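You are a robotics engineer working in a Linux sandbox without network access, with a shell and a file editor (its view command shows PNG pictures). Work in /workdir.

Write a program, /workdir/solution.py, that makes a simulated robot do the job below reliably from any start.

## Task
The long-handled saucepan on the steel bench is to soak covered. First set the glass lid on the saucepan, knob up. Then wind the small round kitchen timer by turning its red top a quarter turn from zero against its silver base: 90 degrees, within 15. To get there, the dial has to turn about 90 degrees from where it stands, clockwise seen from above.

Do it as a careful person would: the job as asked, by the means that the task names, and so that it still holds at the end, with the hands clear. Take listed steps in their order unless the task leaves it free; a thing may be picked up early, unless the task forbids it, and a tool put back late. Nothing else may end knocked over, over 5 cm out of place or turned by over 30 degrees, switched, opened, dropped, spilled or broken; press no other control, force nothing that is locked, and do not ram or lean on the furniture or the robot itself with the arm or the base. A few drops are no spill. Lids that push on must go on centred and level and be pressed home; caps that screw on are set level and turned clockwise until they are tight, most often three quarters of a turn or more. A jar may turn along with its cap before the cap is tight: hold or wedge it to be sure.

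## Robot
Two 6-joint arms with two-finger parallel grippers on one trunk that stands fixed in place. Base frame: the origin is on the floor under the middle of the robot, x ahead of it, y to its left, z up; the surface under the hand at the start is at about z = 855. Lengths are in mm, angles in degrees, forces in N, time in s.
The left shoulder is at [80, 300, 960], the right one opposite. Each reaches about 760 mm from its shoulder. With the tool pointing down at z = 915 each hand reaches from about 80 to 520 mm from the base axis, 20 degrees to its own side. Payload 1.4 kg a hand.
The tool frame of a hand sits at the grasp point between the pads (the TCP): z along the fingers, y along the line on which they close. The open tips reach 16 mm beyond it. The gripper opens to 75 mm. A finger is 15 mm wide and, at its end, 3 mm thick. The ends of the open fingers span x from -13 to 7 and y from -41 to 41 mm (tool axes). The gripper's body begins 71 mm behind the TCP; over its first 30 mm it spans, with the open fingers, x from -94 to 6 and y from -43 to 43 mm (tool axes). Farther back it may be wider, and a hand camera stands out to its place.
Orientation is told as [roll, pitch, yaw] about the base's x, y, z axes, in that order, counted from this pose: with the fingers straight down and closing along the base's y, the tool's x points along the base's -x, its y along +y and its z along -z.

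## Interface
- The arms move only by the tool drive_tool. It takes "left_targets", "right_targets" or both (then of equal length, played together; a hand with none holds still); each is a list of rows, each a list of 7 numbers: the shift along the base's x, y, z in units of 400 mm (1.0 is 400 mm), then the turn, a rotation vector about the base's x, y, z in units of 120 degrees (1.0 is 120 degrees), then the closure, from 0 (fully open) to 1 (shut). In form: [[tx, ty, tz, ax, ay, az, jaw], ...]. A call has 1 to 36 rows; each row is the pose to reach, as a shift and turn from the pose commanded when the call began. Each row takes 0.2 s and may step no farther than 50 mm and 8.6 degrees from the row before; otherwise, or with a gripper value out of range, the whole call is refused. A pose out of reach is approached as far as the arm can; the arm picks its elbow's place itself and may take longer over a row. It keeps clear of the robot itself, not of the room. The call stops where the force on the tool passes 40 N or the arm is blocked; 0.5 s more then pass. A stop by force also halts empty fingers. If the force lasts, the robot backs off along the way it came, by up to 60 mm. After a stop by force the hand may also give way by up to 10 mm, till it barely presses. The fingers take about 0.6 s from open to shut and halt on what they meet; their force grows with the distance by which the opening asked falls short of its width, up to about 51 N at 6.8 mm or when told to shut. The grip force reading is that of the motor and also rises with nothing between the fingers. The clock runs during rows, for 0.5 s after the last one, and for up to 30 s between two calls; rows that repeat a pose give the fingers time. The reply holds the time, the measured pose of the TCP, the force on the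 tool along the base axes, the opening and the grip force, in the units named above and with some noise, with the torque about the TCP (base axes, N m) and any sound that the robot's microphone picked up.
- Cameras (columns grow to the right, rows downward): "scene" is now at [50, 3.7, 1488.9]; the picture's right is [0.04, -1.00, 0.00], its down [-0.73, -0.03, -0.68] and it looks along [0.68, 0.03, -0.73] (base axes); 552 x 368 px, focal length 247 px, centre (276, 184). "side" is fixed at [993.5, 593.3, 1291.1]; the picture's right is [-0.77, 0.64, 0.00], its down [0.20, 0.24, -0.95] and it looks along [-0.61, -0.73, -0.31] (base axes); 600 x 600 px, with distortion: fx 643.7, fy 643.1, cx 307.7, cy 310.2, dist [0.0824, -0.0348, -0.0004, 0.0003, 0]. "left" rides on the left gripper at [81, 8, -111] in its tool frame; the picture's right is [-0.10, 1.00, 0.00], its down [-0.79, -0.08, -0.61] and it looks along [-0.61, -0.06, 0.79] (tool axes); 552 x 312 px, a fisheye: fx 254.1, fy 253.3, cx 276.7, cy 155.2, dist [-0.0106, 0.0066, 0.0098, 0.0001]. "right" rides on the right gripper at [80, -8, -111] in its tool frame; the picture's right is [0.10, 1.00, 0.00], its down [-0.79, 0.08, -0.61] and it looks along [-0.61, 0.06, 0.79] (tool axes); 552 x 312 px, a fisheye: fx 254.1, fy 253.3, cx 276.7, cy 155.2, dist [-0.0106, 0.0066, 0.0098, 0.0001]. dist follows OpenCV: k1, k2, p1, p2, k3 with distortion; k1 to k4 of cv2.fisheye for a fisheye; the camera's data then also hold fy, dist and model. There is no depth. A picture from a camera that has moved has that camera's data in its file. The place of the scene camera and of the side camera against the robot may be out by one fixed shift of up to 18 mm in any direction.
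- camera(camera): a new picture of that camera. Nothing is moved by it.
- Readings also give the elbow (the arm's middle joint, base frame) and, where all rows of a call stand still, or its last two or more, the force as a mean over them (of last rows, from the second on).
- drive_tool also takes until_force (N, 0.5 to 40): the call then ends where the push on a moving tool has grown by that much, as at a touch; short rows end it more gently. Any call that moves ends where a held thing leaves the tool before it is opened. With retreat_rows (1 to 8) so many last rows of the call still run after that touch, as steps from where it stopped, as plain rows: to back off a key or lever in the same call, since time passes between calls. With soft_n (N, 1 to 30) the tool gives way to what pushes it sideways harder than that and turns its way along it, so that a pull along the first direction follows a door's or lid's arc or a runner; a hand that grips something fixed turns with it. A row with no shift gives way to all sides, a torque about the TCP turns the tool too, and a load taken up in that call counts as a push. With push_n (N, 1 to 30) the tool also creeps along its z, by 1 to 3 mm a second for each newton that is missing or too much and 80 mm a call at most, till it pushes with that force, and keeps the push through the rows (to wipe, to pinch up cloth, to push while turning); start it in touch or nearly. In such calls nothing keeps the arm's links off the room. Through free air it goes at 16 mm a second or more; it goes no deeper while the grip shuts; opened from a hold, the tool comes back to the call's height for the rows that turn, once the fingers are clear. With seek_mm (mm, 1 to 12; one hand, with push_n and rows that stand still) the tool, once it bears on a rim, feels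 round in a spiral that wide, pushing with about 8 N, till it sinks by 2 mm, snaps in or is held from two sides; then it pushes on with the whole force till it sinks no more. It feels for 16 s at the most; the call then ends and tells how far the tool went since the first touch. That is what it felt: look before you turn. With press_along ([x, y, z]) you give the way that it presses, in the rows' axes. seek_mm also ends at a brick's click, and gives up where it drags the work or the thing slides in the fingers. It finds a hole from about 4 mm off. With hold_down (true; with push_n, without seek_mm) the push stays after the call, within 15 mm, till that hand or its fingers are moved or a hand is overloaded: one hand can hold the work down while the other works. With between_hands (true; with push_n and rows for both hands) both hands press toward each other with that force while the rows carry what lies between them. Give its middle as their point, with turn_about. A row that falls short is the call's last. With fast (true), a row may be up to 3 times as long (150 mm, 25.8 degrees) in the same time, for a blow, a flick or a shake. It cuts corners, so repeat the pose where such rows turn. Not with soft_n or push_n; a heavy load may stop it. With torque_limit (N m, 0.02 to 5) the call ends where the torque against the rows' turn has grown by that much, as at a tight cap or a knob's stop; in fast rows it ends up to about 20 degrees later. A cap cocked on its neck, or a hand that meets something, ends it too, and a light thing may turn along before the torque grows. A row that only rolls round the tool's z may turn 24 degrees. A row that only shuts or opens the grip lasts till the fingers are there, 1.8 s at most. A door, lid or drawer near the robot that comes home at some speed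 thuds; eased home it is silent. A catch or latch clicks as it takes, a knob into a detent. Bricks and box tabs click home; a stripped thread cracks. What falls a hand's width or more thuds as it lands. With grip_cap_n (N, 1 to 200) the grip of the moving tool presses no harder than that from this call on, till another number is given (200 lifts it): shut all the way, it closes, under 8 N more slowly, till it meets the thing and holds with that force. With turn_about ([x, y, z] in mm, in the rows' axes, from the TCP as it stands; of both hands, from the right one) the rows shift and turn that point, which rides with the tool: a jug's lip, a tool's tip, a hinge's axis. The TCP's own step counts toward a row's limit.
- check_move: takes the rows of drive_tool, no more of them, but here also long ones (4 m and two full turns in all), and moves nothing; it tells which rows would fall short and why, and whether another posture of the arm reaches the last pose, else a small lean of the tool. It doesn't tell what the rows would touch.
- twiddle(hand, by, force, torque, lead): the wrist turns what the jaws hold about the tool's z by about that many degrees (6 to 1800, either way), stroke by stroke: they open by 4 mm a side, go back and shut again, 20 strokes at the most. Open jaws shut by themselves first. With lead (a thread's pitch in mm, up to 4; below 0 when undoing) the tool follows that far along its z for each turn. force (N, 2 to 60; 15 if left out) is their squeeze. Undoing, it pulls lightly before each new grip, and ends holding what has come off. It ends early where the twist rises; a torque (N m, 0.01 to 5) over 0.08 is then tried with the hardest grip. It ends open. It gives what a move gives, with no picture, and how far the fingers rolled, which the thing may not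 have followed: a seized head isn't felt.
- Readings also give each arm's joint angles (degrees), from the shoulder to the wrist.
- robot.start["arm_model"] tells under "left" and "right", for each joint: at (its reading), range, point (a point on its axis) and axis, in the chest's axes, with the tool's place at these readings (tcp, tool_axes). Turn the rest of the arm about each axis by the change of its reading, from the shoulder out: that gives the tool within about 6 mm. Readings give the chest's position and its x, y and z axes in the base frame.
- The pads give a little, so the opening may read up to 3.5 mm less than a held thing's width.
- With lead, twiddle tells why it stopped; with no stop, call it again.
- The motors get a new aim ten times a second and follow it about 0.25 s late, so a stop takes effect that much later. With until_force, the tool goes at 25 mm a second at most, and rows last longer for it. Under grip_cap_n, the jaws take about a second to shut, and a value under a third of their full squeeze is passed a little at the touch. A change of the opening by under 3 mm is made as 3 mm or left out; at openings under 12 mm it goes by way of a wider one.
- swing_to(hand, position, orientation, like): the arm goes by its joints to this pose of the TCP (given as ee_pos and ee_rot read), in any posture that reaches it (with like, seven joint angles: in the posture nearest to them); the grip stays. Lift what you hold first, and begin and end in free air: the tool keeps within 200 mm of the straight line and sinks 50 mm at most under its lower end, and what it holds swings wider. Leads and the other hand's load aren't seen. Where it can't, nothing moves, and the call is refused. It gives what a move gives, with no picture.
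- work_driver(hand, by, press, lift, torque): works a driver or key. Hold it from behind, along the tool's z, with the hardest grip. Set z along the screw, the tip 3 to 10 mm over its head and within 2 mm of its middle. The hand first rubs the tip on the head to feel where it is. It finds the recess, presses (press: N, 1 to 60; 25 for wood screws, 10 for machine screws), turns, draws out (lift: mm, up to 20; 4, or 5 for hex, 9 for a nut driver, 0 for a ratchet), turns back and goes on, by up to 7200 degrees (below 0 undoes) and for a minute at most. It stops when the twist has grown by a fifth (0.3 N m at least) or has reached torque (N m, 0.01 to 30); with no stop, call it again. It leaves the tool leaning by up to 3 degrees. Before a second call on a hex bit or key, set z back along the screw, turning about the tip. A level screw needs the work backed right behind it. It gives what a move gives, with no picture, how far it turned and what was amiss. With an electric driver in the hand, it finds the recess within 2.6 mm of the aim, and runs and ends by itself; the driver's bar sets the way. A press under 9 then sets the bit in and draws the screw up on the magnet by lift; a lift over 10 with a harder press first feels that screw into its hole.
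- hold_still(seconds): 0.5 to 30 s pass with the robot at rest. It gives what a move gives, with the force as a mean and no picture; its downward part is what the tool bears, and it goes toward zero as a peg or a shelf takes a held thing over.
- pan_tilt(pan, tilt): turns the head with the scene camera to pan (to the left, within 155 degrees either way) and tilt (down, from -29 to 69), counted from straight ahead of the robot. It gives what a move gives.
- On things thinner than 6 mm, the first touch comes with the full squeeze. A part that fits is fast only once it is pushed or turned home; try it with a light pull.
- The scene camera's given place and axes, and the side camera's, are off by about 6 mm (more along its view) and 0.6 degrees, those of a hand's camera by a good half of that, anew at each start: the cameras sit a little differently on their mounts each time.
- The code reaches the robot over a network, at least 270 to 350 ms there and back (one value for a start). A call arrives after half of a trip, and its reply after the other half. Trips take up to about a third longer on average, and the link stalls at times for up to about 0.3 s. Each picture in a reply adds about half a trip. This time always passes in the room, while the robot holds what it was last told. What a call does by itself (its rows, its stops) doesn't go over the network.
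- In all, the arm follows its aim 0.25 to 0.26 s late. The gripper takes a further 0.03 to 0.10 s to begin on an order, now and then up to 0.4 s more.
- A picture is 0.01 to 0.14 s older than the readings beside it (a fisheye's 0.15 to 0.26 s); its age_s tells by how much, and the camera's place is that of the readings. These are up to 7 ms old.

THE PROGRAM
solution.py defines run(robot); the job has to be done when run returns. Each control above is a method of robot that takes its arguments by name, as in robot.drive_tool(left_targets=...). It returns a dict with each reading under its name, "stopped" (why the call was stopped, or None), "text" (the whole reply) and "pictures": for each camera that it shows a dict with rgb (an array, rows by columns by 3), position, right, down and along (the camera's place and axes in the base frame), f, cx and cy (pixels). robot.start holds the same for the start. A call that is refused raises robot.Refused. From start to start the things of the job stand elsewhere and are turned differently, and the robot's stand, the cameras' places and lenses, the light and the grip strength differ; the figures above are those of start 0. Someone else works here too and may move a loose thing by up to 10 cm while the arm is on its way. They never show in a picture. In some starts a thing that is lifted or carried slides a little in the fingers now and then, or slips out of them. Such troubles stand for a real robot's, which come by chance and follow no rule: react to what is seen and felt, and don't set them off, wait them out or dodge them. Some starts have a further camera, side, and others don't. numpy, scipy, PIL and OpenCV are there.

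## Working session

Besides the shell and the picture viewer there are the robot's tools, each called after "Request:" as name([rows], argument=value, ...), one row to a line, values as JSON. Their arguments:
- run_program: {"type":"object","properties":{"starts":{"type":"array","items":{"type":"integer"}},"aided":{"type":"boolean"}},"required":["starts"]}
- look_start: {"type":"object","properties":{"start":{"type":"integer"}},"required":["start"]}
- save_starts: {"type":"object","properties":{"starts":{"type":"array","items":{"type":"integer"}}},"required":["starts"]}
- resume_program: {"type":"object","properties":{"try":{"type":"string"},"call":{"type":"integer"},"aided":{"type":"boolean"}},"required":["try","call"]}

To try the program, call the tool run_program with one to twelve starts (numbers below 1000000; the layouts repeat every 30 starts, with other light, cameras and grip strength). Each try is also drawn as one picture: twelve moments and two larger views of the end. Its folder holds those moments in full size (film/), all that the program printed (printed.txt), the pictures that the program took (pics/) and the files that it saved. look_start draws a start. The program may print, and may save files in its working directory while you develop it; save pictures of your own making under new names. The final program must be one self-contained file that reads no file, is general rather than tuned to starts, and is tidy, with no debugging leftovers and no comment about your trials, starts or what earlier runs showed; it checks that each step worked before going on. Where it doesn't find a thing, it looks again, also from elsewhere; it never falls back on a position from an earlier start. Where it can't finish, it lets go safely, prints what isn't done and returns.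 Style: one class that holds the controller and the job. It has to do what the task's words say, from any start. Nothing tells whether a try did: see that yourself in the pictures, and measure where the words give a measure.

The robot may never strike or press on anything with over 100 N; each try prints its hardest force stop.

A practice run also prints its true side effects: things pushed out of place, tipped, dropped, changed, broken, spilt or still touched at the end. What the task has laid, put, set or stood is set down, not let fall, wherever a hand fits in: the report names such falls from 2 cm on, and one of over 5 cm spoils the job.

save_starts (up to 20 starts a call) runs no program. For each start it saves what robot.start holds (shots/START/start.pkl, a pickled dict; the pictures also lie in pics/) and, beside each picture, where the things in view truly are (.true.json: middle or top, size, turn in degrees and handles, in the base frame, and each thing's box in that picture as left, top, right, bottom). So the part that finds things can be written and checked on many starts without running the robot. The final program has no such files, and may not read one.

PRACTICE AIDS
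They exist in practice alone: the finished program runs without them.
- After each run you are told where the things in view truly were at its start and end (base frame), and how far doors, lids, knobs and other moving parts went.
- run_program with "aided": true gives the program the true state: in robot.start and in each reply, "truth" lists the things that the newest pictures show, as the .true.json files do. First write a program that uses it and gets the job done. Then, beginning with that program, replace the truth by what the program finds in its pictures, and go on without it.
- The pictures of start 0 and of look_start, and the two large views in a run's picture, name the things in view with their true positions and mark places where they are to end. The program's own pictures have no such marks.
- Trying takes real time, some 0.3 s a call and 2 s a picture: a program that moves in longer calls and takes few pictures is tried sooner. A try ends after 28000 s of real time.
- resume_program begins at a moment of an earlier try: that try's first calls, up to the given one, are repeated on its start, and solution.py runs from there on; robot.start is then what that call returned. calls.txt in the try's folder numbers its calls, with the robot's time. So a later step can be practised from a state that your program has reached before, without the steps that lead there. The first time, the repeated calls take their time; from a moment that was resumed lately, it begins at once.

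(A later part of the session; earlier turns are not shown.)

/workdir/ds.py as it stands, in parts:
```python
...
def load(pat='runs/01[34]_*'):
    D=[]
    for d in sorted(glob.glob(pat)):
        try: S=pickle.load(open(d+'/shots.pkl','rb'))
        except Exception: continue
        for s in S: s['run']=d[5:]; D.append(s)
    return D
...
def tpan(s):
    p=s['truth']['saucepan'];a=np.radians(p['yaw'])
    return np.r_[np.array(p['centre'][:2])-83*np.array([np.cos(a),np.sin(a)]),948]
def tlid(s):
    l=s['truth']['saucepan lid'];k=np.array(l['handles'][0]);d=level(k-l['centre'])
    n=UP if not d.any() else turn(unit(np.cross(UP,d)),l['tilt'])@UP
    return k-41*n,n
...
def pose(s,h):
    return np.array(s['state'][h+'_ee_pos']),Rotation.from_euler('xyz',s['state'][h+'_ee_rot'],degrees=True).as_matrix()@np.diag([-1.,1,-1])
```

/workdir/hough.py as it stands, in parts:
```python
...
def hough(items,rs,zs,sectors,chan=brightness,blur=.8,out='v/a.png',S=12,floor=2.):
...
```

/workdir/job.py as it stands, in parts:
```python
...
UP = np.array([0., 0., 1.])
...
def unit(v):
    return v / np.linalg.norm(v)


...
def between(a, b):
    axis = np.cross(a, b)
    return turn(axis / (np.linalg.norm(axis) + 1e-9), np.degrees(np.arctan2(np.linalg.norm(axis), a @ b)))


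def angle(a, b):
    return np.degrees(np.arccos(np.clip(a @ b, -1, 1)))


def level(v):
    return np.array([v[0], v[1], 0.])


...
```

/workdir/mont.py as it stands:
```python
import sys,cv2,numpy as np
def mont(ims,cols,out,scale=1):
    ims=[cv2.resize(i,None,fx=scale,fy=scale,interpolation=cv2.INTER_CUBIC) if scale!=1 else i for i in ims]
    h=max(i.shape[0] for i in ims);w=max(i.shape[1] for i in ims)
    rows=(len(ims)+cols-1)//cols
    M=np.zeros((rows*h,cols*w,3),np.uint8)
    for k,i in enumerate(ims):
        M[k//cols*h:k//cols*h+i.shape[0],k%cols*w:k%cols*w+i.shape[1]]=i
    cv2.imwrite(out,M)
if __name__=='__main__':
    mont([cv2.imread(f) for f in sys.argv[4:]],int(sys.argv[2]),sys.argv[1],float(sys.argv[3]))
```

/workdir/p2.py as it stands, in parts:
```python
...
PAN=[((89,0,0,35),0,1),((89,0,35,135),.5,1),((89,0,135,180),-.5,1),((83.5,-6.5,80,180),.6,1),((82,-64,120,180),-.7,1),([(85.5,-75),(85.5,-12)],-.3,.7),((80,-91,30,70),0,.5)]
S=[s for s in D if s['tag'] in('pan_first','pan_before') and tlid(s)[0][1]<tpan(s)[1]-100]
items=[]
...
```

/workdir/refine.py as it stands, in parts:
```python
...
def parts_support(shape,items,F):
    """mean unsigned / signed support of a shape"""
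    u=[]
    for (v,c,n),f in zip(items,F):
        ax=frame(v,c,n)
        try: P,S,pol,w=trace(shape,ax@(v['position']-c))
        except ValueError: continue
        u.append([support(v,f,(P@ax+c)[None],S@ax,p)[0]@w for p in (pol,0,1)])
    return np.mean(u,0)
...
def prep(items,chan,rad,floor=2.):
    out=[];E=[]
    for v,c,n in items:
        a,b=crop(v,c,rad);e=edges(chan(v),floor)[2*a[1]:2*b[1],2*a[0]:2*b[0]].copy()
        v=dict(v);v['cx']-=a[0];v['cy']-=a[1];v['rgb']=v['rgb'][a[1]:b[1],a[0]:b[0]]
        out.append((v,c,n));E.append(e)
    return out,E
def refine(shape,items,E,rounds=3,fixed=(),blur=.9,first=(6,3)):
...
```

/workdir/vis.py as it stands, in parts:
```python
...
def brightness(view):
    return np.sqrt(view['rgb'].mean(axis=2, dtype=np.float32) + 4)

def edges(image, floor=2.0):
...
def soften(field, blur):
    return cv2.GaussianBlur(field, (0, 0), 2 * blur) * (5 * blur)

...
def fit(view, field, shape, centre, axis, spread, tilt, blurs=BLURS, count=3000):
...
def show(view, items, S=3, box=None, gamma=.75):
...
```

View /workdir/v/a.png

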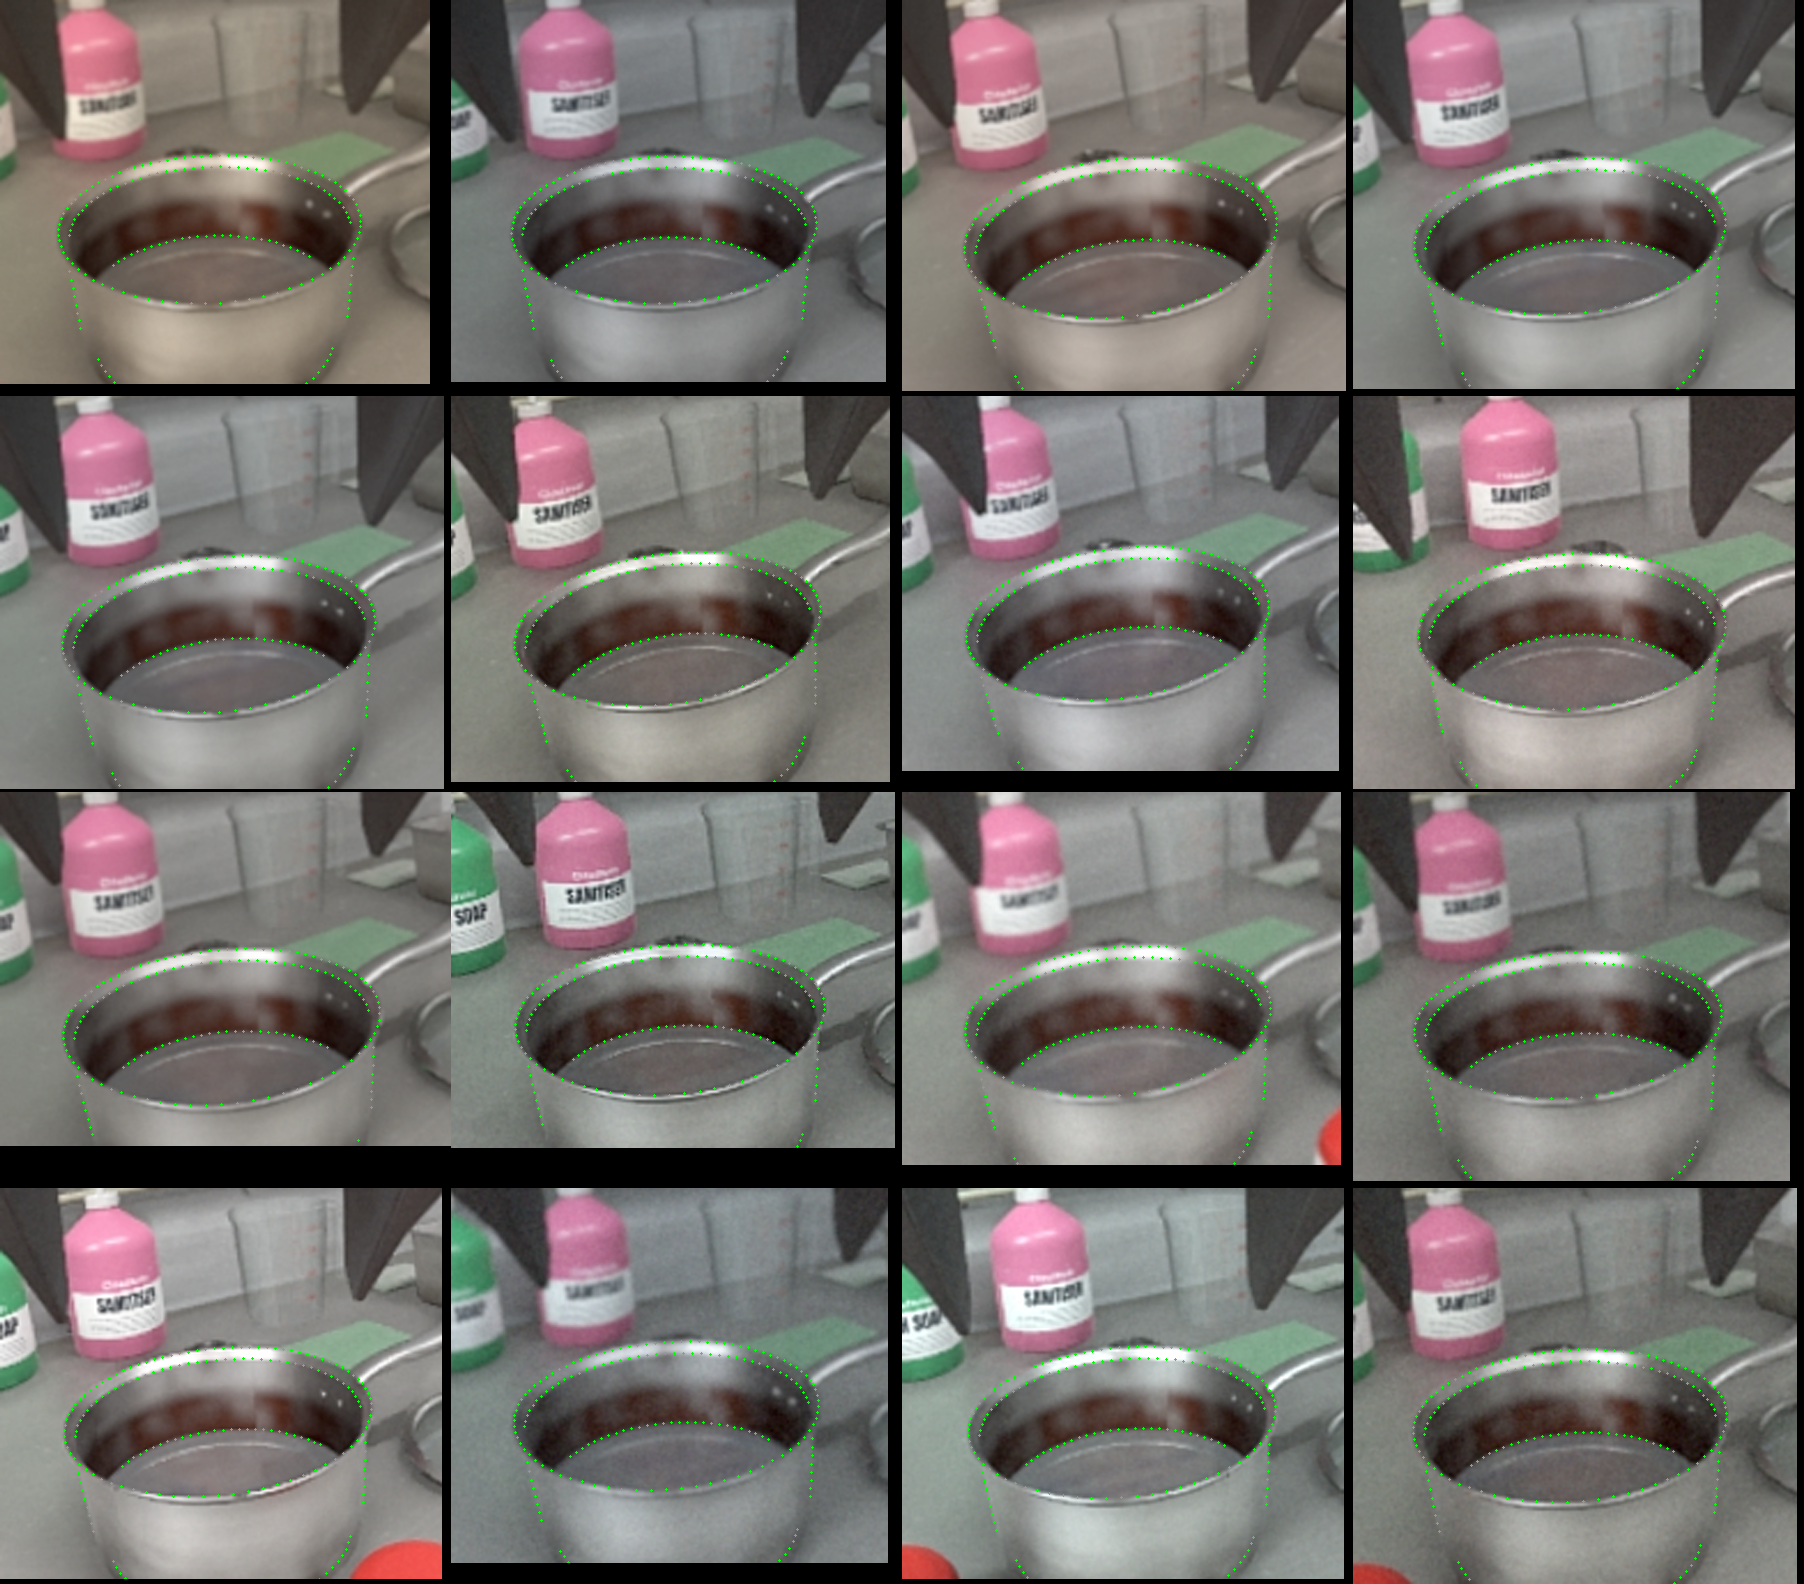

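```bash
cd /workdir; cat > l2.py <<'E'
from refine import *
R=pickle.load(open('v/lidfits.pkl','rb'))
KN=[(11.5,21),(10,29),(12,33),(19.5,38.5),(20,43),(17,46.5),(0,47)]
LID=[((79.5,5,0,70),.4,1),((79.5,5,75,160),-.5,.6),((79,-1,70,160),.7,.8),((90,-1,55,110),.3,1),((88,1,0,55),-.5,.7),(KN,.6,2.5)]
R=[r for r in R if r[0]['tag'] in('lid_far','lid_mid','rest')]
items,E=prep([(s['pic'],c,n) for s,c,n in R],brightness,100)
shape,items=refine(LID,items,E,fixed={(3,0),(5,6,1)},first=(2,1))
for tag in('lid_far','lid_mid','rest'):
    ix=[k for k,r in enumerate(R) if r[0]['tag']==tag];F=[soften(E[k],.9) for k in ix]
    print(tag,[parts_support([p],[items[k] for k in ix],F).round(2).tolist() for p in shape])
pickle.dump([(r[0],c,n) for r,(v,c,n) in zip(R,items)],open('v/lidfits2.pkl','wb'))
mont([show(v,[(shape,c,n)],S=2.) for (v,c,n),r in zip(items,R) if r[0]['tag']=='rest'][:20],5,'v/a.png')
E
time python3 l2.py
```

```text
round 0 score 0.500 min 0.300
round 1 score 0.552 min 0.390
round 2 score 0.560 min 0.400
[80.5, 5.0, 0.0, 70.0] [0.4, 1] [0.61, 0.66, 0.54]
[80.75, 2.75, 75.0, 160.0] [-0.5, 0.6] [0.35, 0.54, -0.15]
[78.75, -1.0, 70.0, 160.0] [0.7, 0.8] [0.65, 0.65, 0.64]
[90.0, -0.75, 55.0, 110.0] [0.3, 1] [0.52, 0.56, 0.42]
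[88.75, 2.0, 0.0, 55.0] [-0.5, 0.7] [0.51, 0.62, -0.39]
[[10.5, 22.0], [9.0, 30.0], [11.5, 33.0], [18.75, 38.0], [20.0, 44.0], [17.0, 46.5], [0.0, 47.0]] [0.6, 2.5] [0.73, 0.69, 0.76]
lid_far [[0.72, 0.76, 0.66], [0.49, 0.56, -0.43], [0.77, 0.76, 0.78], [0.62, 0.64, 0.58], [0.58, 0.61, -0.54], [0.77, 0.74, 0.79]]
lid_mid [[0.44, 0.52, 0.33], [0.17, 0.52, 0.19], [0.41, 0.45, 0.4], [0.53, 0.55, 0.47], [0.55, 0.61, -0.48], [0.75, 0.72, 0.77]]
rest [[0.69, 0.72, 0.65], [0.39, 0.55, -0.23], [0.78, 0.77, 0.78], [0.38, 0.48, 0.16], [0.36, 0.64, -0.09], [0.67, 0.6, 0.71]]
real	1m20.998s
user	1m14.060s
sys	0m3.464s
```

View /workdir/v/a.png

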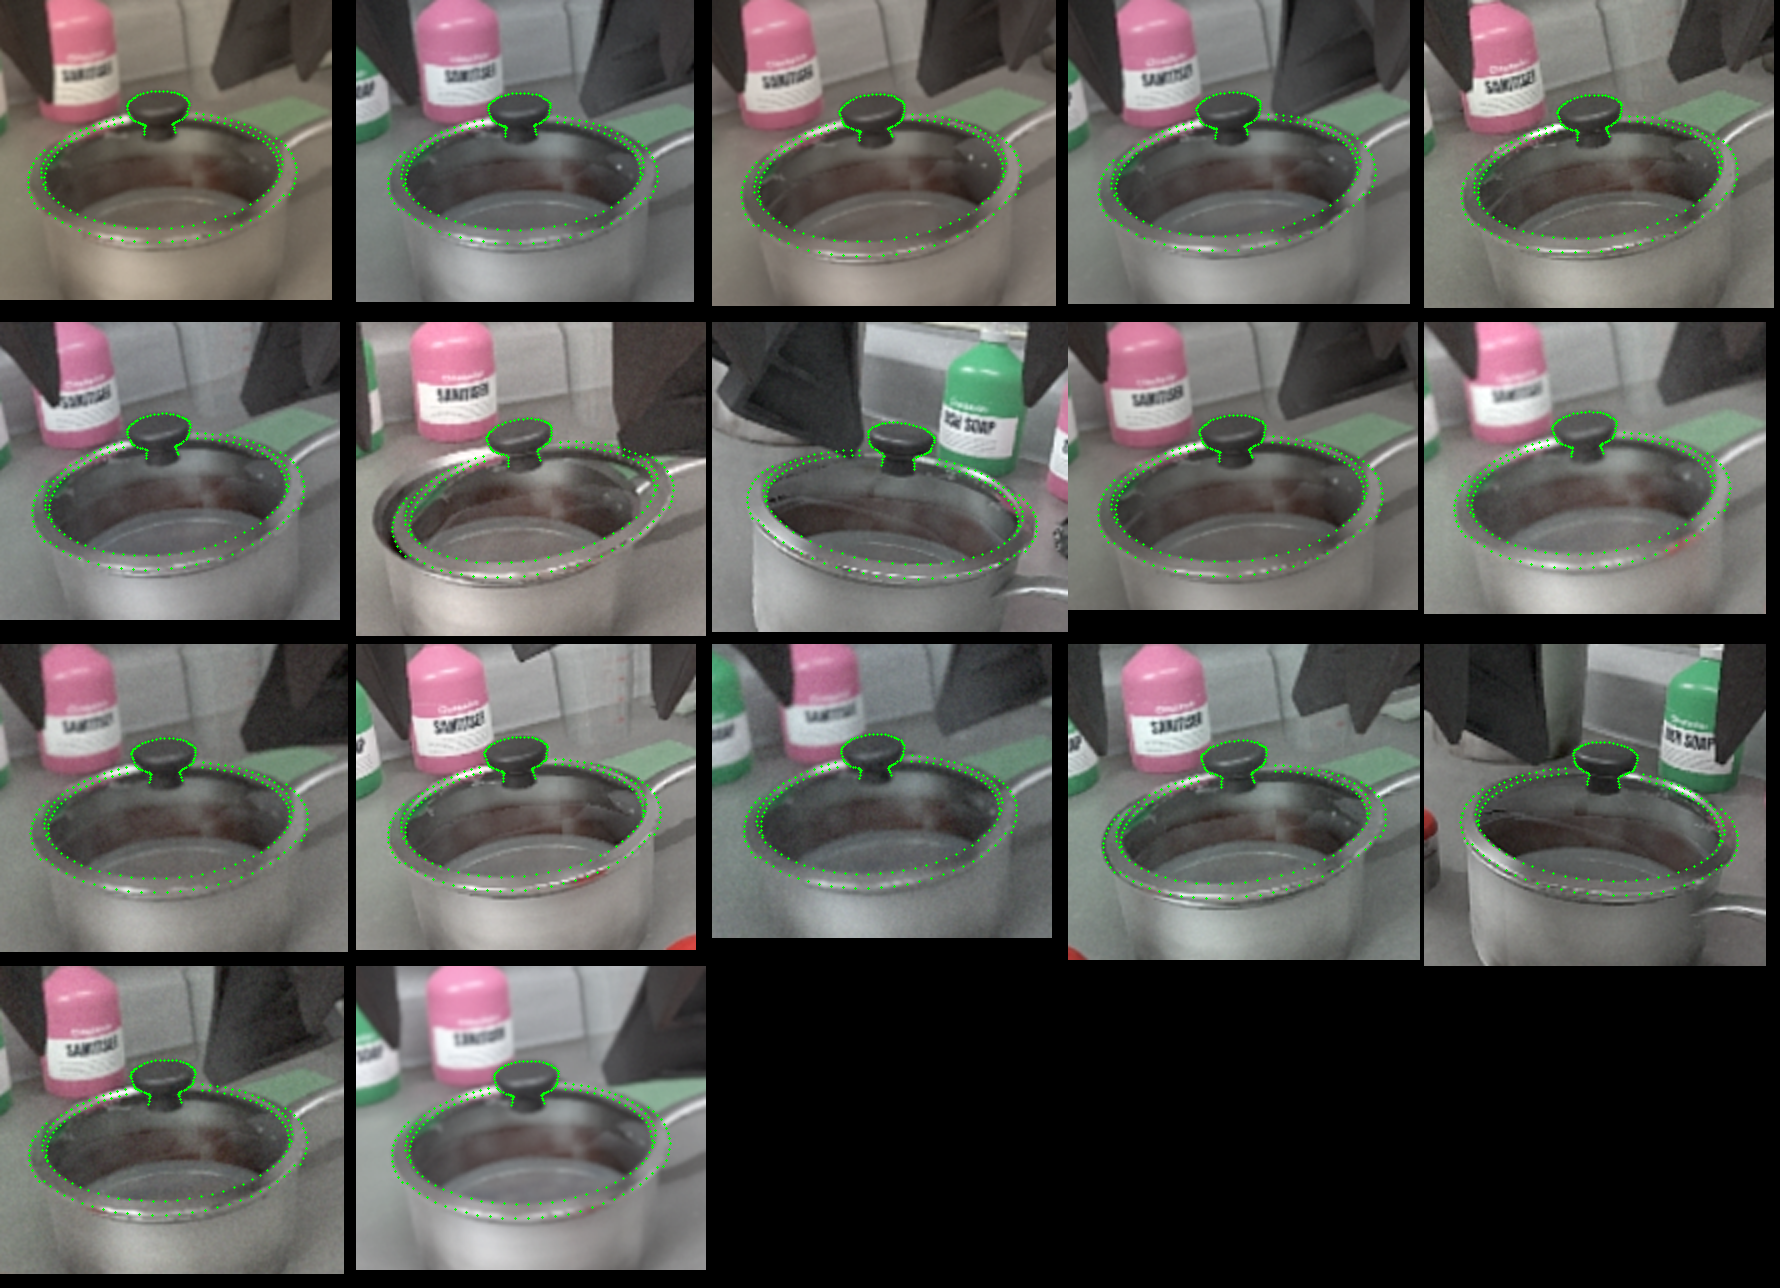

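```bash
cd /workdir; cat > shapes.py <<'E'
PAN=[((89,0,0,35),.3,1),((89,-.5,35,135),.5,1),((89.7,0,135,180),-.5,1),((83.7,-6.5,80,180),.6,1),((82.5,-64,120,180),-.7,1),([(86,-72),(86,-15)],-.4,.7)]
KN=[(10.5,22),(9,30),(11.5,33),(18.7,38),(20,44),(17,46.5),(0,47)]
RING=[((80.5,5,0,70),.4,1),((80.7,3,75,160),-.3,.5),((78.7,-1,70,160),.7,.8),((90,-.7,55,110),.3,1),((88.7,2,0,55),-.4,.7)]
LID=RING+[(KN,.6,2.5)]
HELD=RING+[((10.5,22,0,85),.7,3),([(10.5,22),(9,30)],.7,3)]
E
cat > h1.py <<'E'
from refine import *
from shapes import *
from job import between,angle
D=pickle.load(open('v/D.pkl','rb'))
L=[];R=[]
for s in D:
    v=s['pic']
    if s['tag'] in('pan_first','pan_before'):
        e=edges(brightness(v));pc,pn,ps=fit(v,e,PAN,tpan(s),UP,14,3)
    if s['tag'] in('pan_hover','rest'):
        e=edges(brightness(v));hand='left' if s['cam']=='right' else 'right'
        pc2,pn2,ps2=fit(v,e,PAN,pc,pn,[6,6,2],.7)
        c,n=tlid(s);p,Rr=pose(s,hand)
        if s['tag']=='rest': sh=LID;c2,n2,sc=fit(v,e,sh,pc+6*pn,pn,[12,12,4],5)
        else: sh=HELD;c2,n2,sc=fit(v,e,sh,p-41*UP,UP,15,5)
        U=between(pn2,UP);out=unit(level(pc-v['position']));B=np.array([out,np.cross(UP,out),UP])
        print(s['run'][4:],s['tag'],s['cam'][0],'pan %.2f'%ps2,pc2-pc,'lid %.2f'%sc,'true off',B@(c-tpan(s)),'err',B@(U@(c2-pc2)-(c-tpan(s))),'tilt %.1f true %d'%(angle(n2,pn2),s['truth']['saucepan lid']['tilt']),np.degrees(B@U@n2)[:2])
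        if s['tag']!='rest':
            i=show(v,[(sh,c2,n2)],S=2,box=(190,130));cv2.putText(i,'%s %.2f'%(s['run'][4:],sc),(5,15),0,.5,(0,255,0),1);L.append(i);R.append((s,c2,n2))
mont(L[:35],5,'v/a.png');pickle.dump(R,open('v/hovfits.pkl','wb'))
E
time python3 h1.py
```

```text
start0 pan_hover l pan 0.73 [ 0.1 -0.1 -0. ] lid 0.37 true off [ -4.4 -19.3  53.1] err [-6.6 -0.2 -1.1] tilt 4.7 true 3 [-3.5  3.1]
start0 pan_hover l pan 0.63 [ 0.7 -0.2 -0.3] lid 0.48 true off [-2.5 -3.8 40.1] err [-6.8 -0.7  0.6] tilt 4.1 true 4 [-0.9  4. ]
start0 rest l pan 0.35 [10.5  5.9  3.4] lid 0.54 true off [1.2 1.9 5. ] err [-7.6 -3.2 -3.3] tilt 0.9 true 0 [-0.9 -0. ]
start1 pan_hover l pan 0.71 [ 0.3 -0.3 -0.4] lid 0.41 true off [ -6.1 -18.8  52. ] err [-7.  -0.7 -2. ] tilt 3.5 true 2 [-2.8  2.2]
start1 pan_hover l pan 0.64 [ 0.6 -0.3 -0.4] lid 0.43 true off [ 0.7 -2.5 40.1] err [-8.  -0.9 -0.9] tilt 3.5 true 3 [-2.   2.8]
start1 rest l pan 0.36 [10.1 10.3  3.7] lid 0.60 true off [0.9 1.6 5. ] err [-3.  -2.  -4.1] tilt 2.7 true 0 [-2.7 -0.5]
start2 pan_hover l pan 0.70 [-0.2 -0.1 -0. ] lid 0.40 true off [ -9.2 -18.2  57.1] err [-0.1 -1.  -1.4] tilt 5.3 true 3 [-4.7  2.4]
start2 pan_hover l pan 0.68 [-0.1  0.2  0.1] lid 0.53 true off [-2.9 -2.  39.1] err [-3.8 -1.4 -0.5] tilt 3.2 true 4 [0.4 3.2]
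start2 rest l pan 0.43 [4.2 3.7 4. ] lid 0.60 true off [ 1.  -0.6  5. ] err [-4.7 -0.8 -4.8] tilt 1.2 true 0 [-1.  -0.5]
start3 pan_hover l pan 0.67 [ 0.3 -0.2 -0.3] lid 0.41 true off [ -1.9 -29.5  48. ] err [-4.2 -0.9 -0.8] tilt 1.2 true 1 [-0.8  0.9]
start3 pan_hover l pan 0.63 [ 0.6 -0.3 -0.5] lid 0.47 true off [-4.5 -2.5 42.1] err [-5.8 -1.4  0.5] tilt 2.1 true 3 [-0.3  2. ]
start3 rest l pan 0.38 [9.9 8.2 3.6] lid 0.61 true off [ 1.8 -0.1  5. ] err [-5.7 -1.3 -4.9] tilt 1.4 true 0 [-1.2 -0.8]
start4 pan_hover l pan 0.74 [ 0. -0.  0.] lid 0.44 true off [ -3.2 -16.3  54. ] err [-2.6 -0.2 -2.7] tilt 4.0 true 1 [-3.8 -1.3]
start4 pan_hover l pan 0.64 [ 0.2  0.  -0. ] lid 0.53 true off [-5.  -3.5 42. ] err [-1.7 -1.1 -1.8] tilt 1.5 true 0 [-1.5 -0.1]
start4 rest l pan 0.35 [1.1 0.5 0.6] lid 0.60 true off [-0.4  0.9  5. ] err [-5.8 -0.5 -0.7] tilt 2.5 true 0 [-2.1 -1.4]
start5 pan_hover l pan 0.75 [ 0.3 -0.1 -0.3] lid 0.43 true off [ -5.7 -12.4  55. ] err [-6.  -0.3 -1. ] tilt 4.5 true 1 [-4.4 -0.5]
start5 pan_hover l pan 0.66 [ 0.3 -0.2 -0.2] lid 0.54 true off [-1.2 -4.6 40. ] err [-3.2 -0.7 -1.1] tilt 2.3 true 1 [-2.3  0.4]
start5 rest l pan 0.35 [1.  1.5 1.8] lid 0.55 true off [-0.4  0.9  5. ] err [-3.4 -0.9 -2.2] tilt 3.1 true 0 [-2.8 -1.2]
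start11 pan_hover l pan 0.71 [-0.4  0.   0.3] lid 0.53 true off [-21.3 -36.3  38.3] err [-5.7  0.3 -7.9] tilt 7.4 true 7 [-5.4 -5. ]
start11 pan_hover l pan 0.73 [-0.8  0.1  0.2] lid 0.47 true off [-19.7 -31.3  41.4] err [-5.6  2.5 -1.1] tilt 9.2 true 8 [-6.7 -6.3]
start11 pan_hover l pan 0.73 [-0.9  0.1  0.4] lid 0.47 true off [-20.8 -30.3  41.4] err [-4.1  1.1 -1.2] tilt 9.4 true 8 [-6.8 -6.4]
start11 pan_hover l pan 0.72 [-0.9  0.3  0.4] lid 0.45 true off [-21.9 -31.4  49.5] err [-5.3  1.  -6.3] tilt 9.3 true 9 [-6.8 -6.3]
start11 pan_hover l pan 0.70 [-0.8  0.1  0.4] lid 0.46 true off [-21.5 -32.   36.4] err [-5.4  1.8 -1.3] tilt 8.8 true 8 [-6.6 -5.7]
start11 rest l pan 0.59 [-0.5  0.4  0.4] lid 0.55 true off [ -7.9 -15.    8.4] err [-4.  -0.3 -0.1] tilt 7.7 true 8 [1.9 7.4]
start11 pan_hover r pan 0.45 [-0.1  0.2 -0.1] lid 0.45 true off [-10.5  16.   23.2] err [-5.  -0.3 -0.8] tilt 4.4 true 6 [ 0.5 -4.4]
start11 pan_hover r pan 0.64 [-0.5 -0.3  0.1] lid 0.43 true off [-0.7  4.2 64. ] err [-2.9  0.4 -1.4] tilt 1.9 true 1 [-1.8  0.6]
start11 pan_hover r pan 0.61 [-0.4 -0.2  0.1] lid 0.43 true off [-1.6  4.8 36.1] err [-5.7  1.4 -0.7] tilt 2.9 true 3 [ 0.3 -2.9]
start11 rest r pan 0.31 [10.7 -3.9  3.1] lid 0.59 true off [ 0.9 -0.6  5. ] err [-4.2  0.9 -3.8] tilt 3.1 true 0 [-2.9  1. ]
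start12 pan_hover l pan 0.68 [ 0.1 -0.3 -0.3] lid 0.53 true off [ -3.  -21.3  42.1] err [-4.1 -0.6 -0.3] tilt 4.7 true 3 [-3.4 -3.1]
start12 pan_hover l pan 0.56 [-1.  -0.3  0.2] lid 0.54 true off [ -9.7 -11.8  14. ] err [-3.9  1.3  4.2] tilt 1.6 true 0 [-1.5 -0.1]
start12 pan_hover l pan 0.61 [-0.2  0.  -0.1] lid 0.53 true off [-8.6 -8.4 35.1] err [-3.3 -0.5 -0.8] tilt 3.8 true 3 [-3.  -2.3]
start12 pan_hover l pan 0.62 [-0.1  0.  -0.1] lid 0.50 true off [-8.6 -8.4 35.1] err [-2.8 -0.4 -0.9] tilt 3.9 true 3 [-3.2 -2.3]
start12 pan_hover l pan 0.61 [-0.   0.1 -0.1] lid 0.53 true off [-8.6 -8.4 35.1] err [-2.5 -0.4 -1. ] tilt 3.9 true 3 [-3.2 -2.2]
start12 rest l pan 0.37 [6.8 2.6 2.6] lid 0.61 true off [0.4 1.3 5. ] err [-9.8 -5.1 -3.5] tilt 2.2 true 0 [-1. -2.]
start14 pan_hover l pan 0.76 [ 0.3 -0.5 -0.3] lid 0.50 true off [-5.9 -4.1 60.8] err [-3.2 -0.   1.3] tilt 12.4 true 11 [-8.6 -8.8]
start14 pan_hover l pan 0.52 [ 0.8 -0.3 -0.6] lid 0.58 true off [-10.1 -10.1  21.3] err [-4.8  0.3 -1. ] tilt 8.0 true 7 [-5.9 -5.3]
start14 pan_hover l pan 0.66 [ 1.  -0.4 -0.7] lid 0.50 true off [-3.8 -4.1 46.6] err [-4.2 -0.  -0.8] tilt 11.3 true 10 [-7.7 -8.1]
start14 pan_hover l pan 0.57 [ 0.  -0.6 -0.4] lid 0.55 true off [ -6.6 -10.8  21.3] err [-4.4  0.9 -0.6] tilt 7.8 true 7 [-6. -5.]
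start15 pan_hover l pan 0.68 [ 0.3 -0.2 -0.3] lid 0.37 true off [ -5.9 -13.6  53. ] err [-7.7 -0.  -1.3] tilt 3.8 true 1 [-3.8 -0.4]
start15 pan_hover l pan 0.60 [ 0.3 -0.2 -0.4] lid 0.43 true off [-3.3 -4.8 39. ] err [-6.1 -1.   0.2] tilt 1.2 true 1 [-1.2  0.2]
start15 rest l pan 0.34 [-1.7  2.2  3.4] lid 0.51 true off [-0.4  0.9  5. ] err [-2.4 -1.2 -4. ] tilt 3.2 true 0 [-2.9 -1.3]
start17 pan_hover l pan 0.69 [-0.1  0.2  0. ] lid 0.37 true off [-3.9 -9.3 53.2] err [-4.5 -0.3 -0.3] tilt 6.6 true 5 [-5.  -4.4]
start17 pan_hover l pan 0.59 [-0.4  0.4  0.2] lid 0.47 true off [-3.4 -6.3 40.1] err [-0.1 -0.7 -2.1] tilt 5.9 true 4 [-4.7 -3.6]
start17 rest l pan 0.32 [0.9 2.9 4.4] lid 0.49 true off [-0.5  0.9  5. ] err [-4.7 -2.4 -4.2] tilt 1.1 true 0 [-0.8 -0.7]
start20 pan_hover l pan 0.69 [-0.   0.   0.1] lid 0.47 true off [ -3.3 -24.   46. ] err [-1.  -0.6 -3.5] tilt 1.8 true 1 [-1.6  0.6]
start20 pan_hover l pan 0.54 [-0.1 -0.3 -0.2] lid 0.54 true off [ -9.4 -12.6  15.1] err [-4.   1.2  4.6] tilt 2.7 true 4 [-0.2  2.7]
start20 pan_hover l pan 0.54 [ 0.6 -0.3 -0.3] lid 0.52 true off [ -8.9 -11.2  36. ] err [-1.1 -0.6 -2. ] tilt 1.8 true 1 [-1.3  1.2]
start20 pan_hover l pan 0.58 [ 0.8 -0.3 -0.3] lid 0.54 true off [-10.2 -11.8  34. ] err [-0.8 -0.5 -1.9] tilt 1.8 true 2 [-1.2  1.4]
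start20 pan_hover l pan 0.58 [ 0.5 -0.3 -0.3] lid 0.53 true off [-10.2 -11.8  34. ] err [-0.8 -0.3 -1.9] tilt 1.8 true 2 [-1.   1.4]
start20 rest l pan 0.39 [7.2 8.3 2.6] lid 0.70 true off [0.4 1.3 5. ] err [-2.8 -2.2 -3.8] tilt 2.9 true 0 [-2.7 -1.1]
start25 pan_hover l pan 0.68 [ 0.5 -0.2 -0.4] lid 0.34 true off [ -2.5 -13.7  49. ] err [-6.7 -0.3 -1.7] tilt 3.1 true 2 [-2.3  2.1]
start25 pan_hover l pan 0.55 [ 0.5 -0.3 -0.5] lid 0.35 true off [-1.9 -3.9 40.1] err [-4.7 -1.2 -0.1] tilt 4.5 true 3 [-3.6  2.7]
start25 rest l pan 0.33 [5.6 8.6 2.8] lid 0.55 true off [0.6 1.3 5. ] err [-3.8 -2.1 -3.9] tilt 2.5 true 0 [-2.4 -0.8]
start26 pan_hover l pan 0.67 [ 0.7 -0.  -0.4] lid 0.53 true off [  0.9 -22.   34.1] err [-3.1  0.6 -1.5] tilt 5.4 true 4 [-4.2 -3.4]
start26 pan_hover l pan 0.60 [-0.8 -0.1  0.1] lid 0.51 true off [ -7.2 -13.7  27.1] err [-4.3  0.4 -3.3] tilt 3.5 true 3 [-3.2 -1.4]
start26 pan_hover l pan 0.58 [-0.8 -0.1  0.1] lid 0.47 true off [ -7.2 -13.7  28.1] err [-3.3  0.8 -1.6] tilt 4.1 true 3 [-3.6 -1.8]
start26 pan_hover l pan 0.59 [-0.9  0.   0.2] lid 0.50 true off [ -6.7 -12.4  27.1] err [-3.1  1.2 -3. ] tilt 4.4 true 3 [-3.8 -2.2]
start26 pan_hover l pan 0.63 [ 1.  -0.1 -0.6] lid 0.52 true off [-7.3 -9.9 41.2] err [-3.5 -1.2 -0.6] tilt 6.0 true 5 [-4.7 -3.7]
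start26 rest l pan 0.51 [0.3 1.1 0.1] lid 0.59 true off [-3.8 -5.3  7.1] err [-6.2 -1.1  0.5] tilt 2.2 true 3 [0.4 2.2]
start26 pan_hover r pan 0.54 [ 0.4  0.2 -0.2] lid 0.51 true off [-11.8  16.7  34.3] err [-6.  -0.3 -0.1] tilt 5.3 true 7 [ 2.4 -4.7]
start26 pan_hover r pan 0.60 [ 0.6  0.4 -0.3] lid 0.28 true off [-4.3  4.5 61.1] err [-1.   0.9 -1.5] tilt 3.4 true 3 [-2.1 -2.7]
start26 rest r pan 0.29 [10.3 -5.   2.7] lid 0.57 true off [1.1 0.5 5. ] err [-2.8  0.5 -3. ] tilt 3.5 true 0 [-3.4  0.7]
start6 pan_hover l pan 0.64 [ 0.1 -0.  -0.2] lid 0.41 true off [ -2.5 -28.6  49.1] err [-5.6 -0.4 -0.9] tilt 2.7 true 3 [-0.1  2.7]
start6 pan_hover l pan 0.53 [ 0.4 -0.1 -0.3] lid 0.42 true off [-2.5 -6.7 42.2] err [-6.7 -1.6 -9.5] tilt 5.2 true 5 [1.5 5. ]
start6 rest l pan 0.32 [12.3  4.7  3.7] lid 0.60 true off [-0.5  0.9  5. ] err [-6.7 -1.6 -3.3] tilt 0.5 true 0 [-0.  -0.5]
start9 pan_hover l pan 0.68 [ 0.  -0.1 -0.1] lid 0.48 true off [ -0.6 -14.4  50.3] err [-7.3  0.7 -0.2] tilt 7.9 true 7 [-4.8 -6.3]
start9 pan_hover l pan 0.60 [ 0.6 -0.1 -0.3] lid 0.51 true off [-3.7 -4.8 39.2] err [-4.3  0.3 -0.2] tilt 7.7 true 6 [-5.4 -5.6]
start9 rest l pan 0.36 [-0.7  1.3  2.4] lid 0.55 true off [-0.9 -0.4  5. ] err [-4.  -1.1 -3.1] tilt 2.3 true 0 [-2.2 -0.6]
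real	1m50.743s
user	1m43.715s
sys	0m5.177s
```

View /workdir/v/a.png

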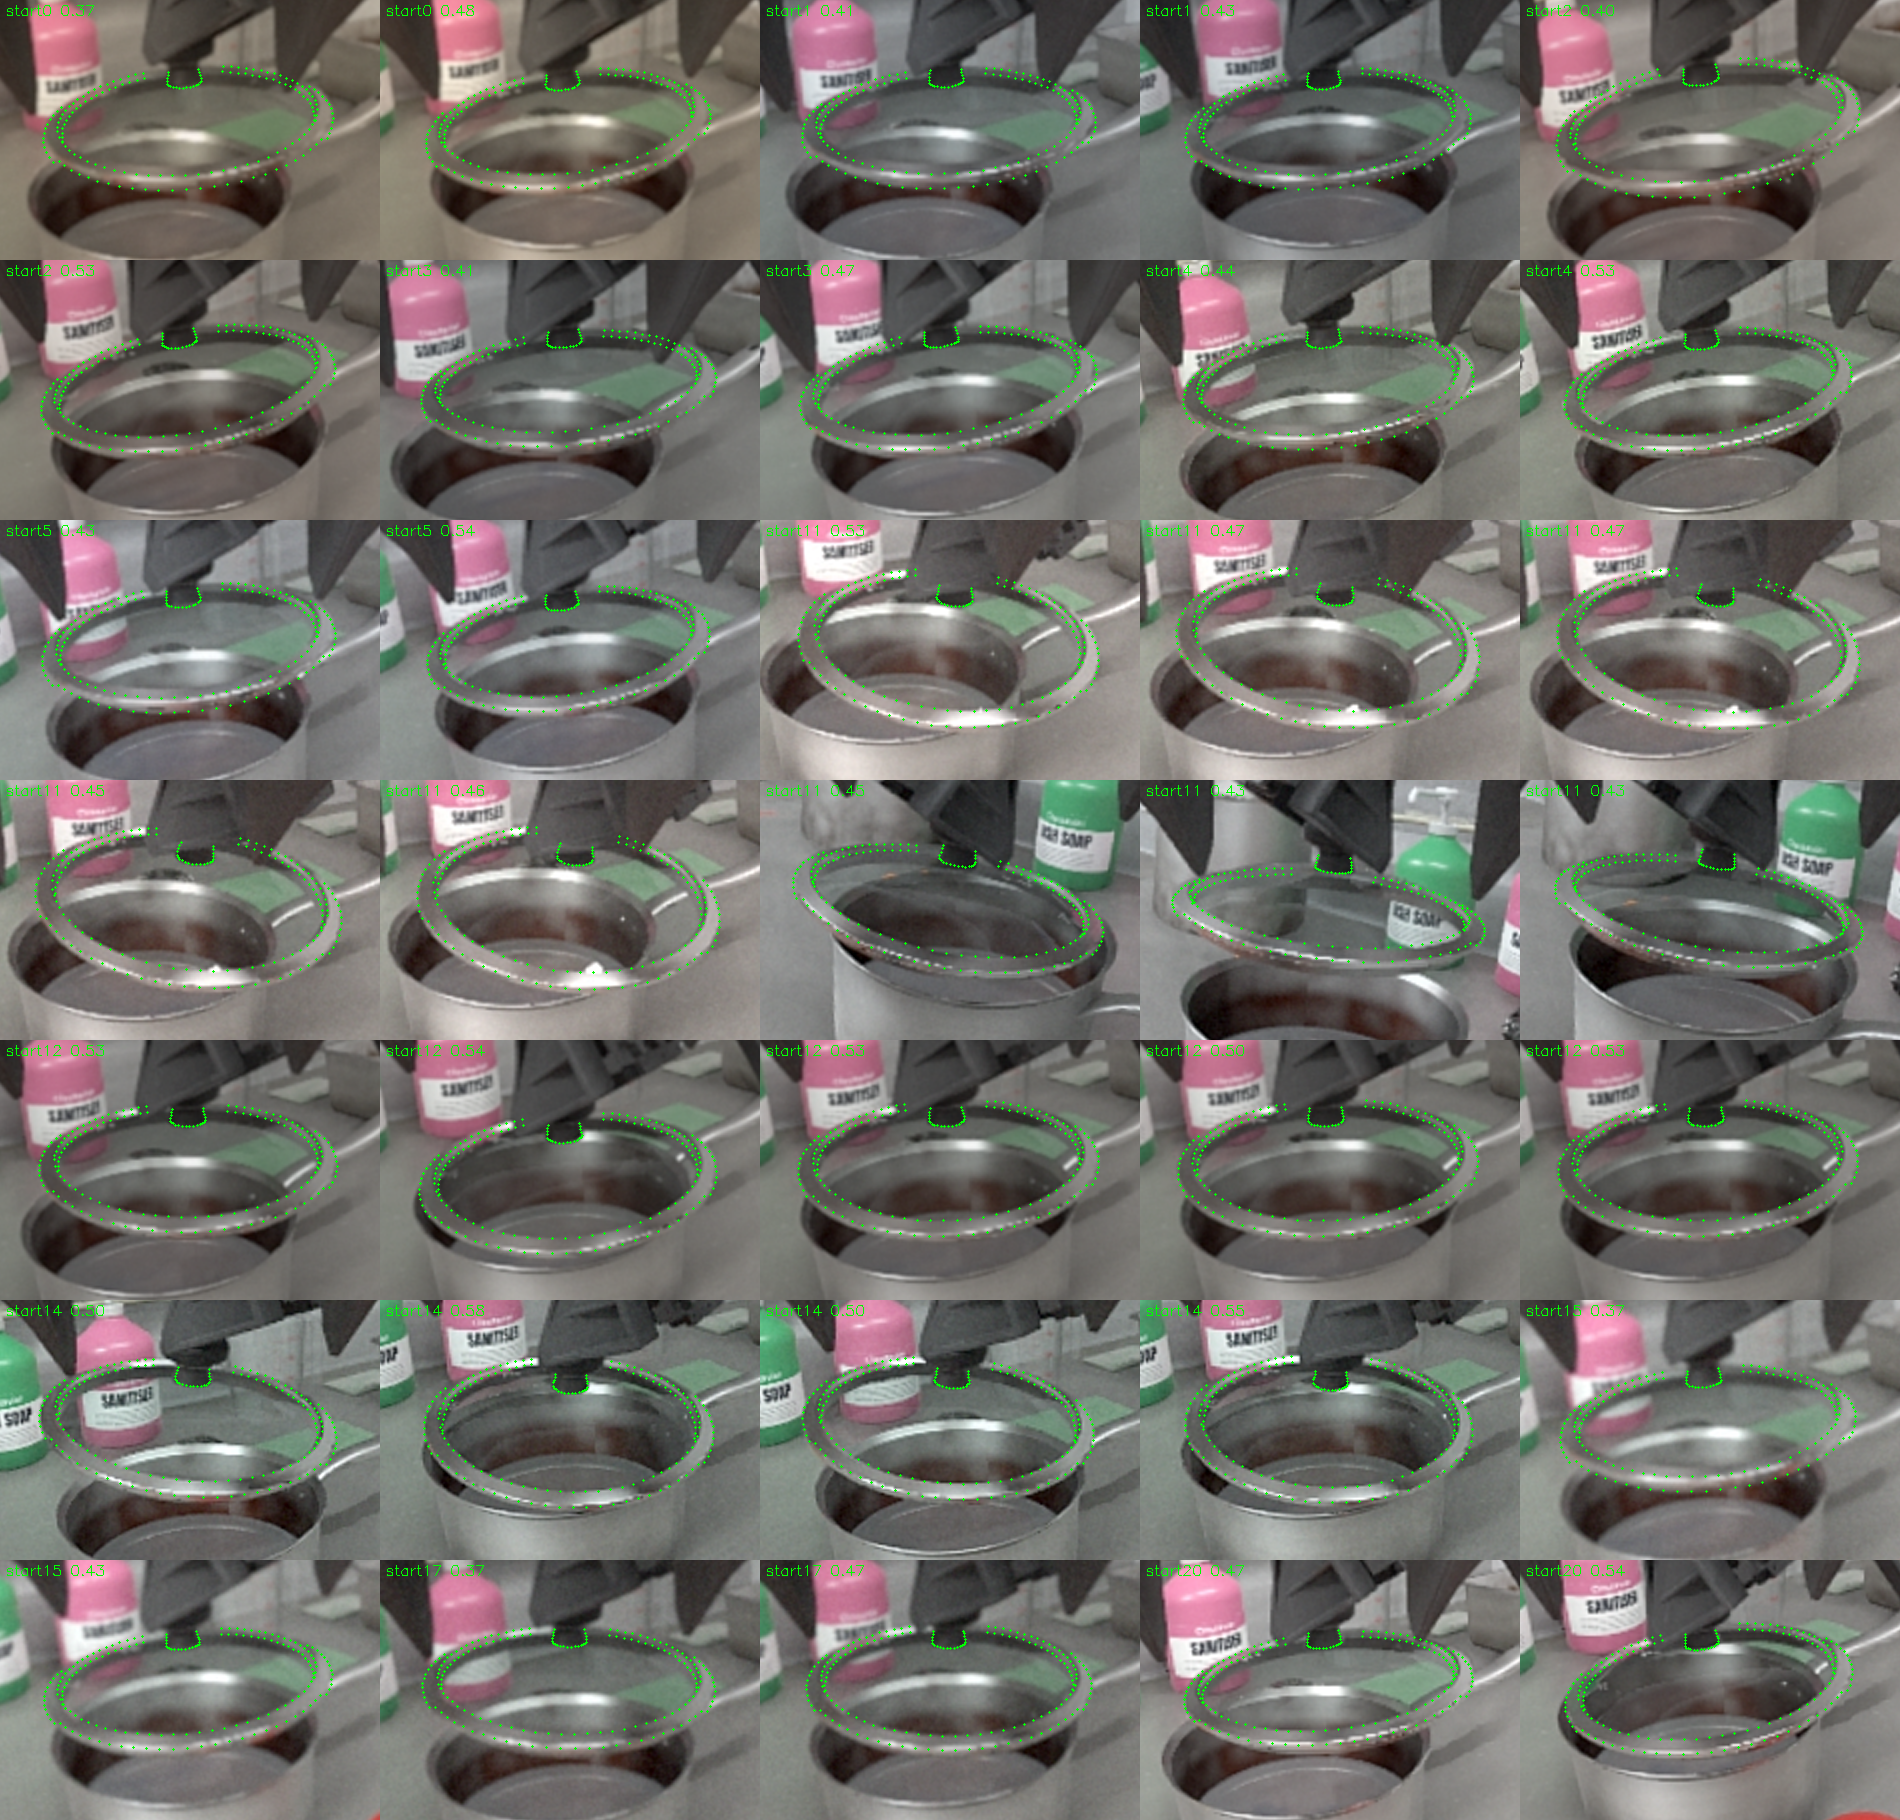

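```bash
cd /workdir; cat > shapes.py <<'E'
PAN=[((87.7,0,0,35),.3,1),((87.7,-.5,35,135),.5,1),((88.4,0,135,180),-.5,1),((82.5,-6.4,80,180),.6,1),((81.3,-63,120,180),-.7,1),([(84.7,-72),(84.7,-15)],-.4,.7)]
KN=[(10.5,22),(9,30),(11.5,33),(18.7,38),(20,44),(17,46.5),(0,47)]
RING=[((80.5,5,0,70),.4,1),((80.7,3,75,160),-.3,.5),((78.7,-1,70,160),.7,.8),((90,-.7,55,110),.3,1),((88.7,2,0,55),-.4,.7)]
LID=RING+[(KN,.6,2.5)]
HELD=RING+[((10.5,22,0,85),.7,3),([(10.5,22),(9,30)],.7,3)]
E
cat > h2.py <<'E'
from refine import *
from shapes import *
from job import between,angle
from hough import hough
D=pickle.load(open('v/D.pkl','rb'))
H={(s['run'],s['n']):(c,n) for s,c,n in pickle.load(open('v/hovfits.pkl','rb'))}
R=[]
for s in D:
    v=s['pic']
    if s['cam']!='left':continue
    if s['tag'] in('pan_first','pan_before') and tlid(s)[0][1]<tpan(s)[1]-100:
        e=edges(brightness(v));pc,pn,ps=fit(v,e,PAN,tpan(s),UP,14,3);tp=tpan(s)
    if s['tag'] in('pan_hover','rest'):
        U=between(UP,pn);c,n=tlid(s);c=pc+U@(c-tp);n=U@n
        R.append((s,c,n,pc,pn))
pickle.dump(R,open('v/truelid.pkl','wb'))
ims=[]
for sel in [lambda s:s['tag']=='rest' and s['truth']['saucepan lid']['tilt']==0,lambda s:s['tag']=='pan_hover' and s['truth']['saucepan lid']['tilt']<=4]:
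    hough([(s['pic'],c,n) for s,c,n,_,_ in R if sel(s)],np.arange(68,96,.5),np.arange(-14,12,.5),[(0,35),(35,70),(70,105),(105,135),(135,165)],S=6,out='v/t.png');ims.append(cv2.imread('v/t.png'))
cv2.imwrite('v/a.png',np.vstack(ims))
mont([show(s['pic'],[(LID,c,n)],S=3,box=(150,110)) for s,c,n,_,_ in R if s['tag']=='rest'][:12],4,'v/b.png')
E
time python3 h2.py
```

```text
real	0m27.800s
user	0m26.111s
sys	0m1.325s
```

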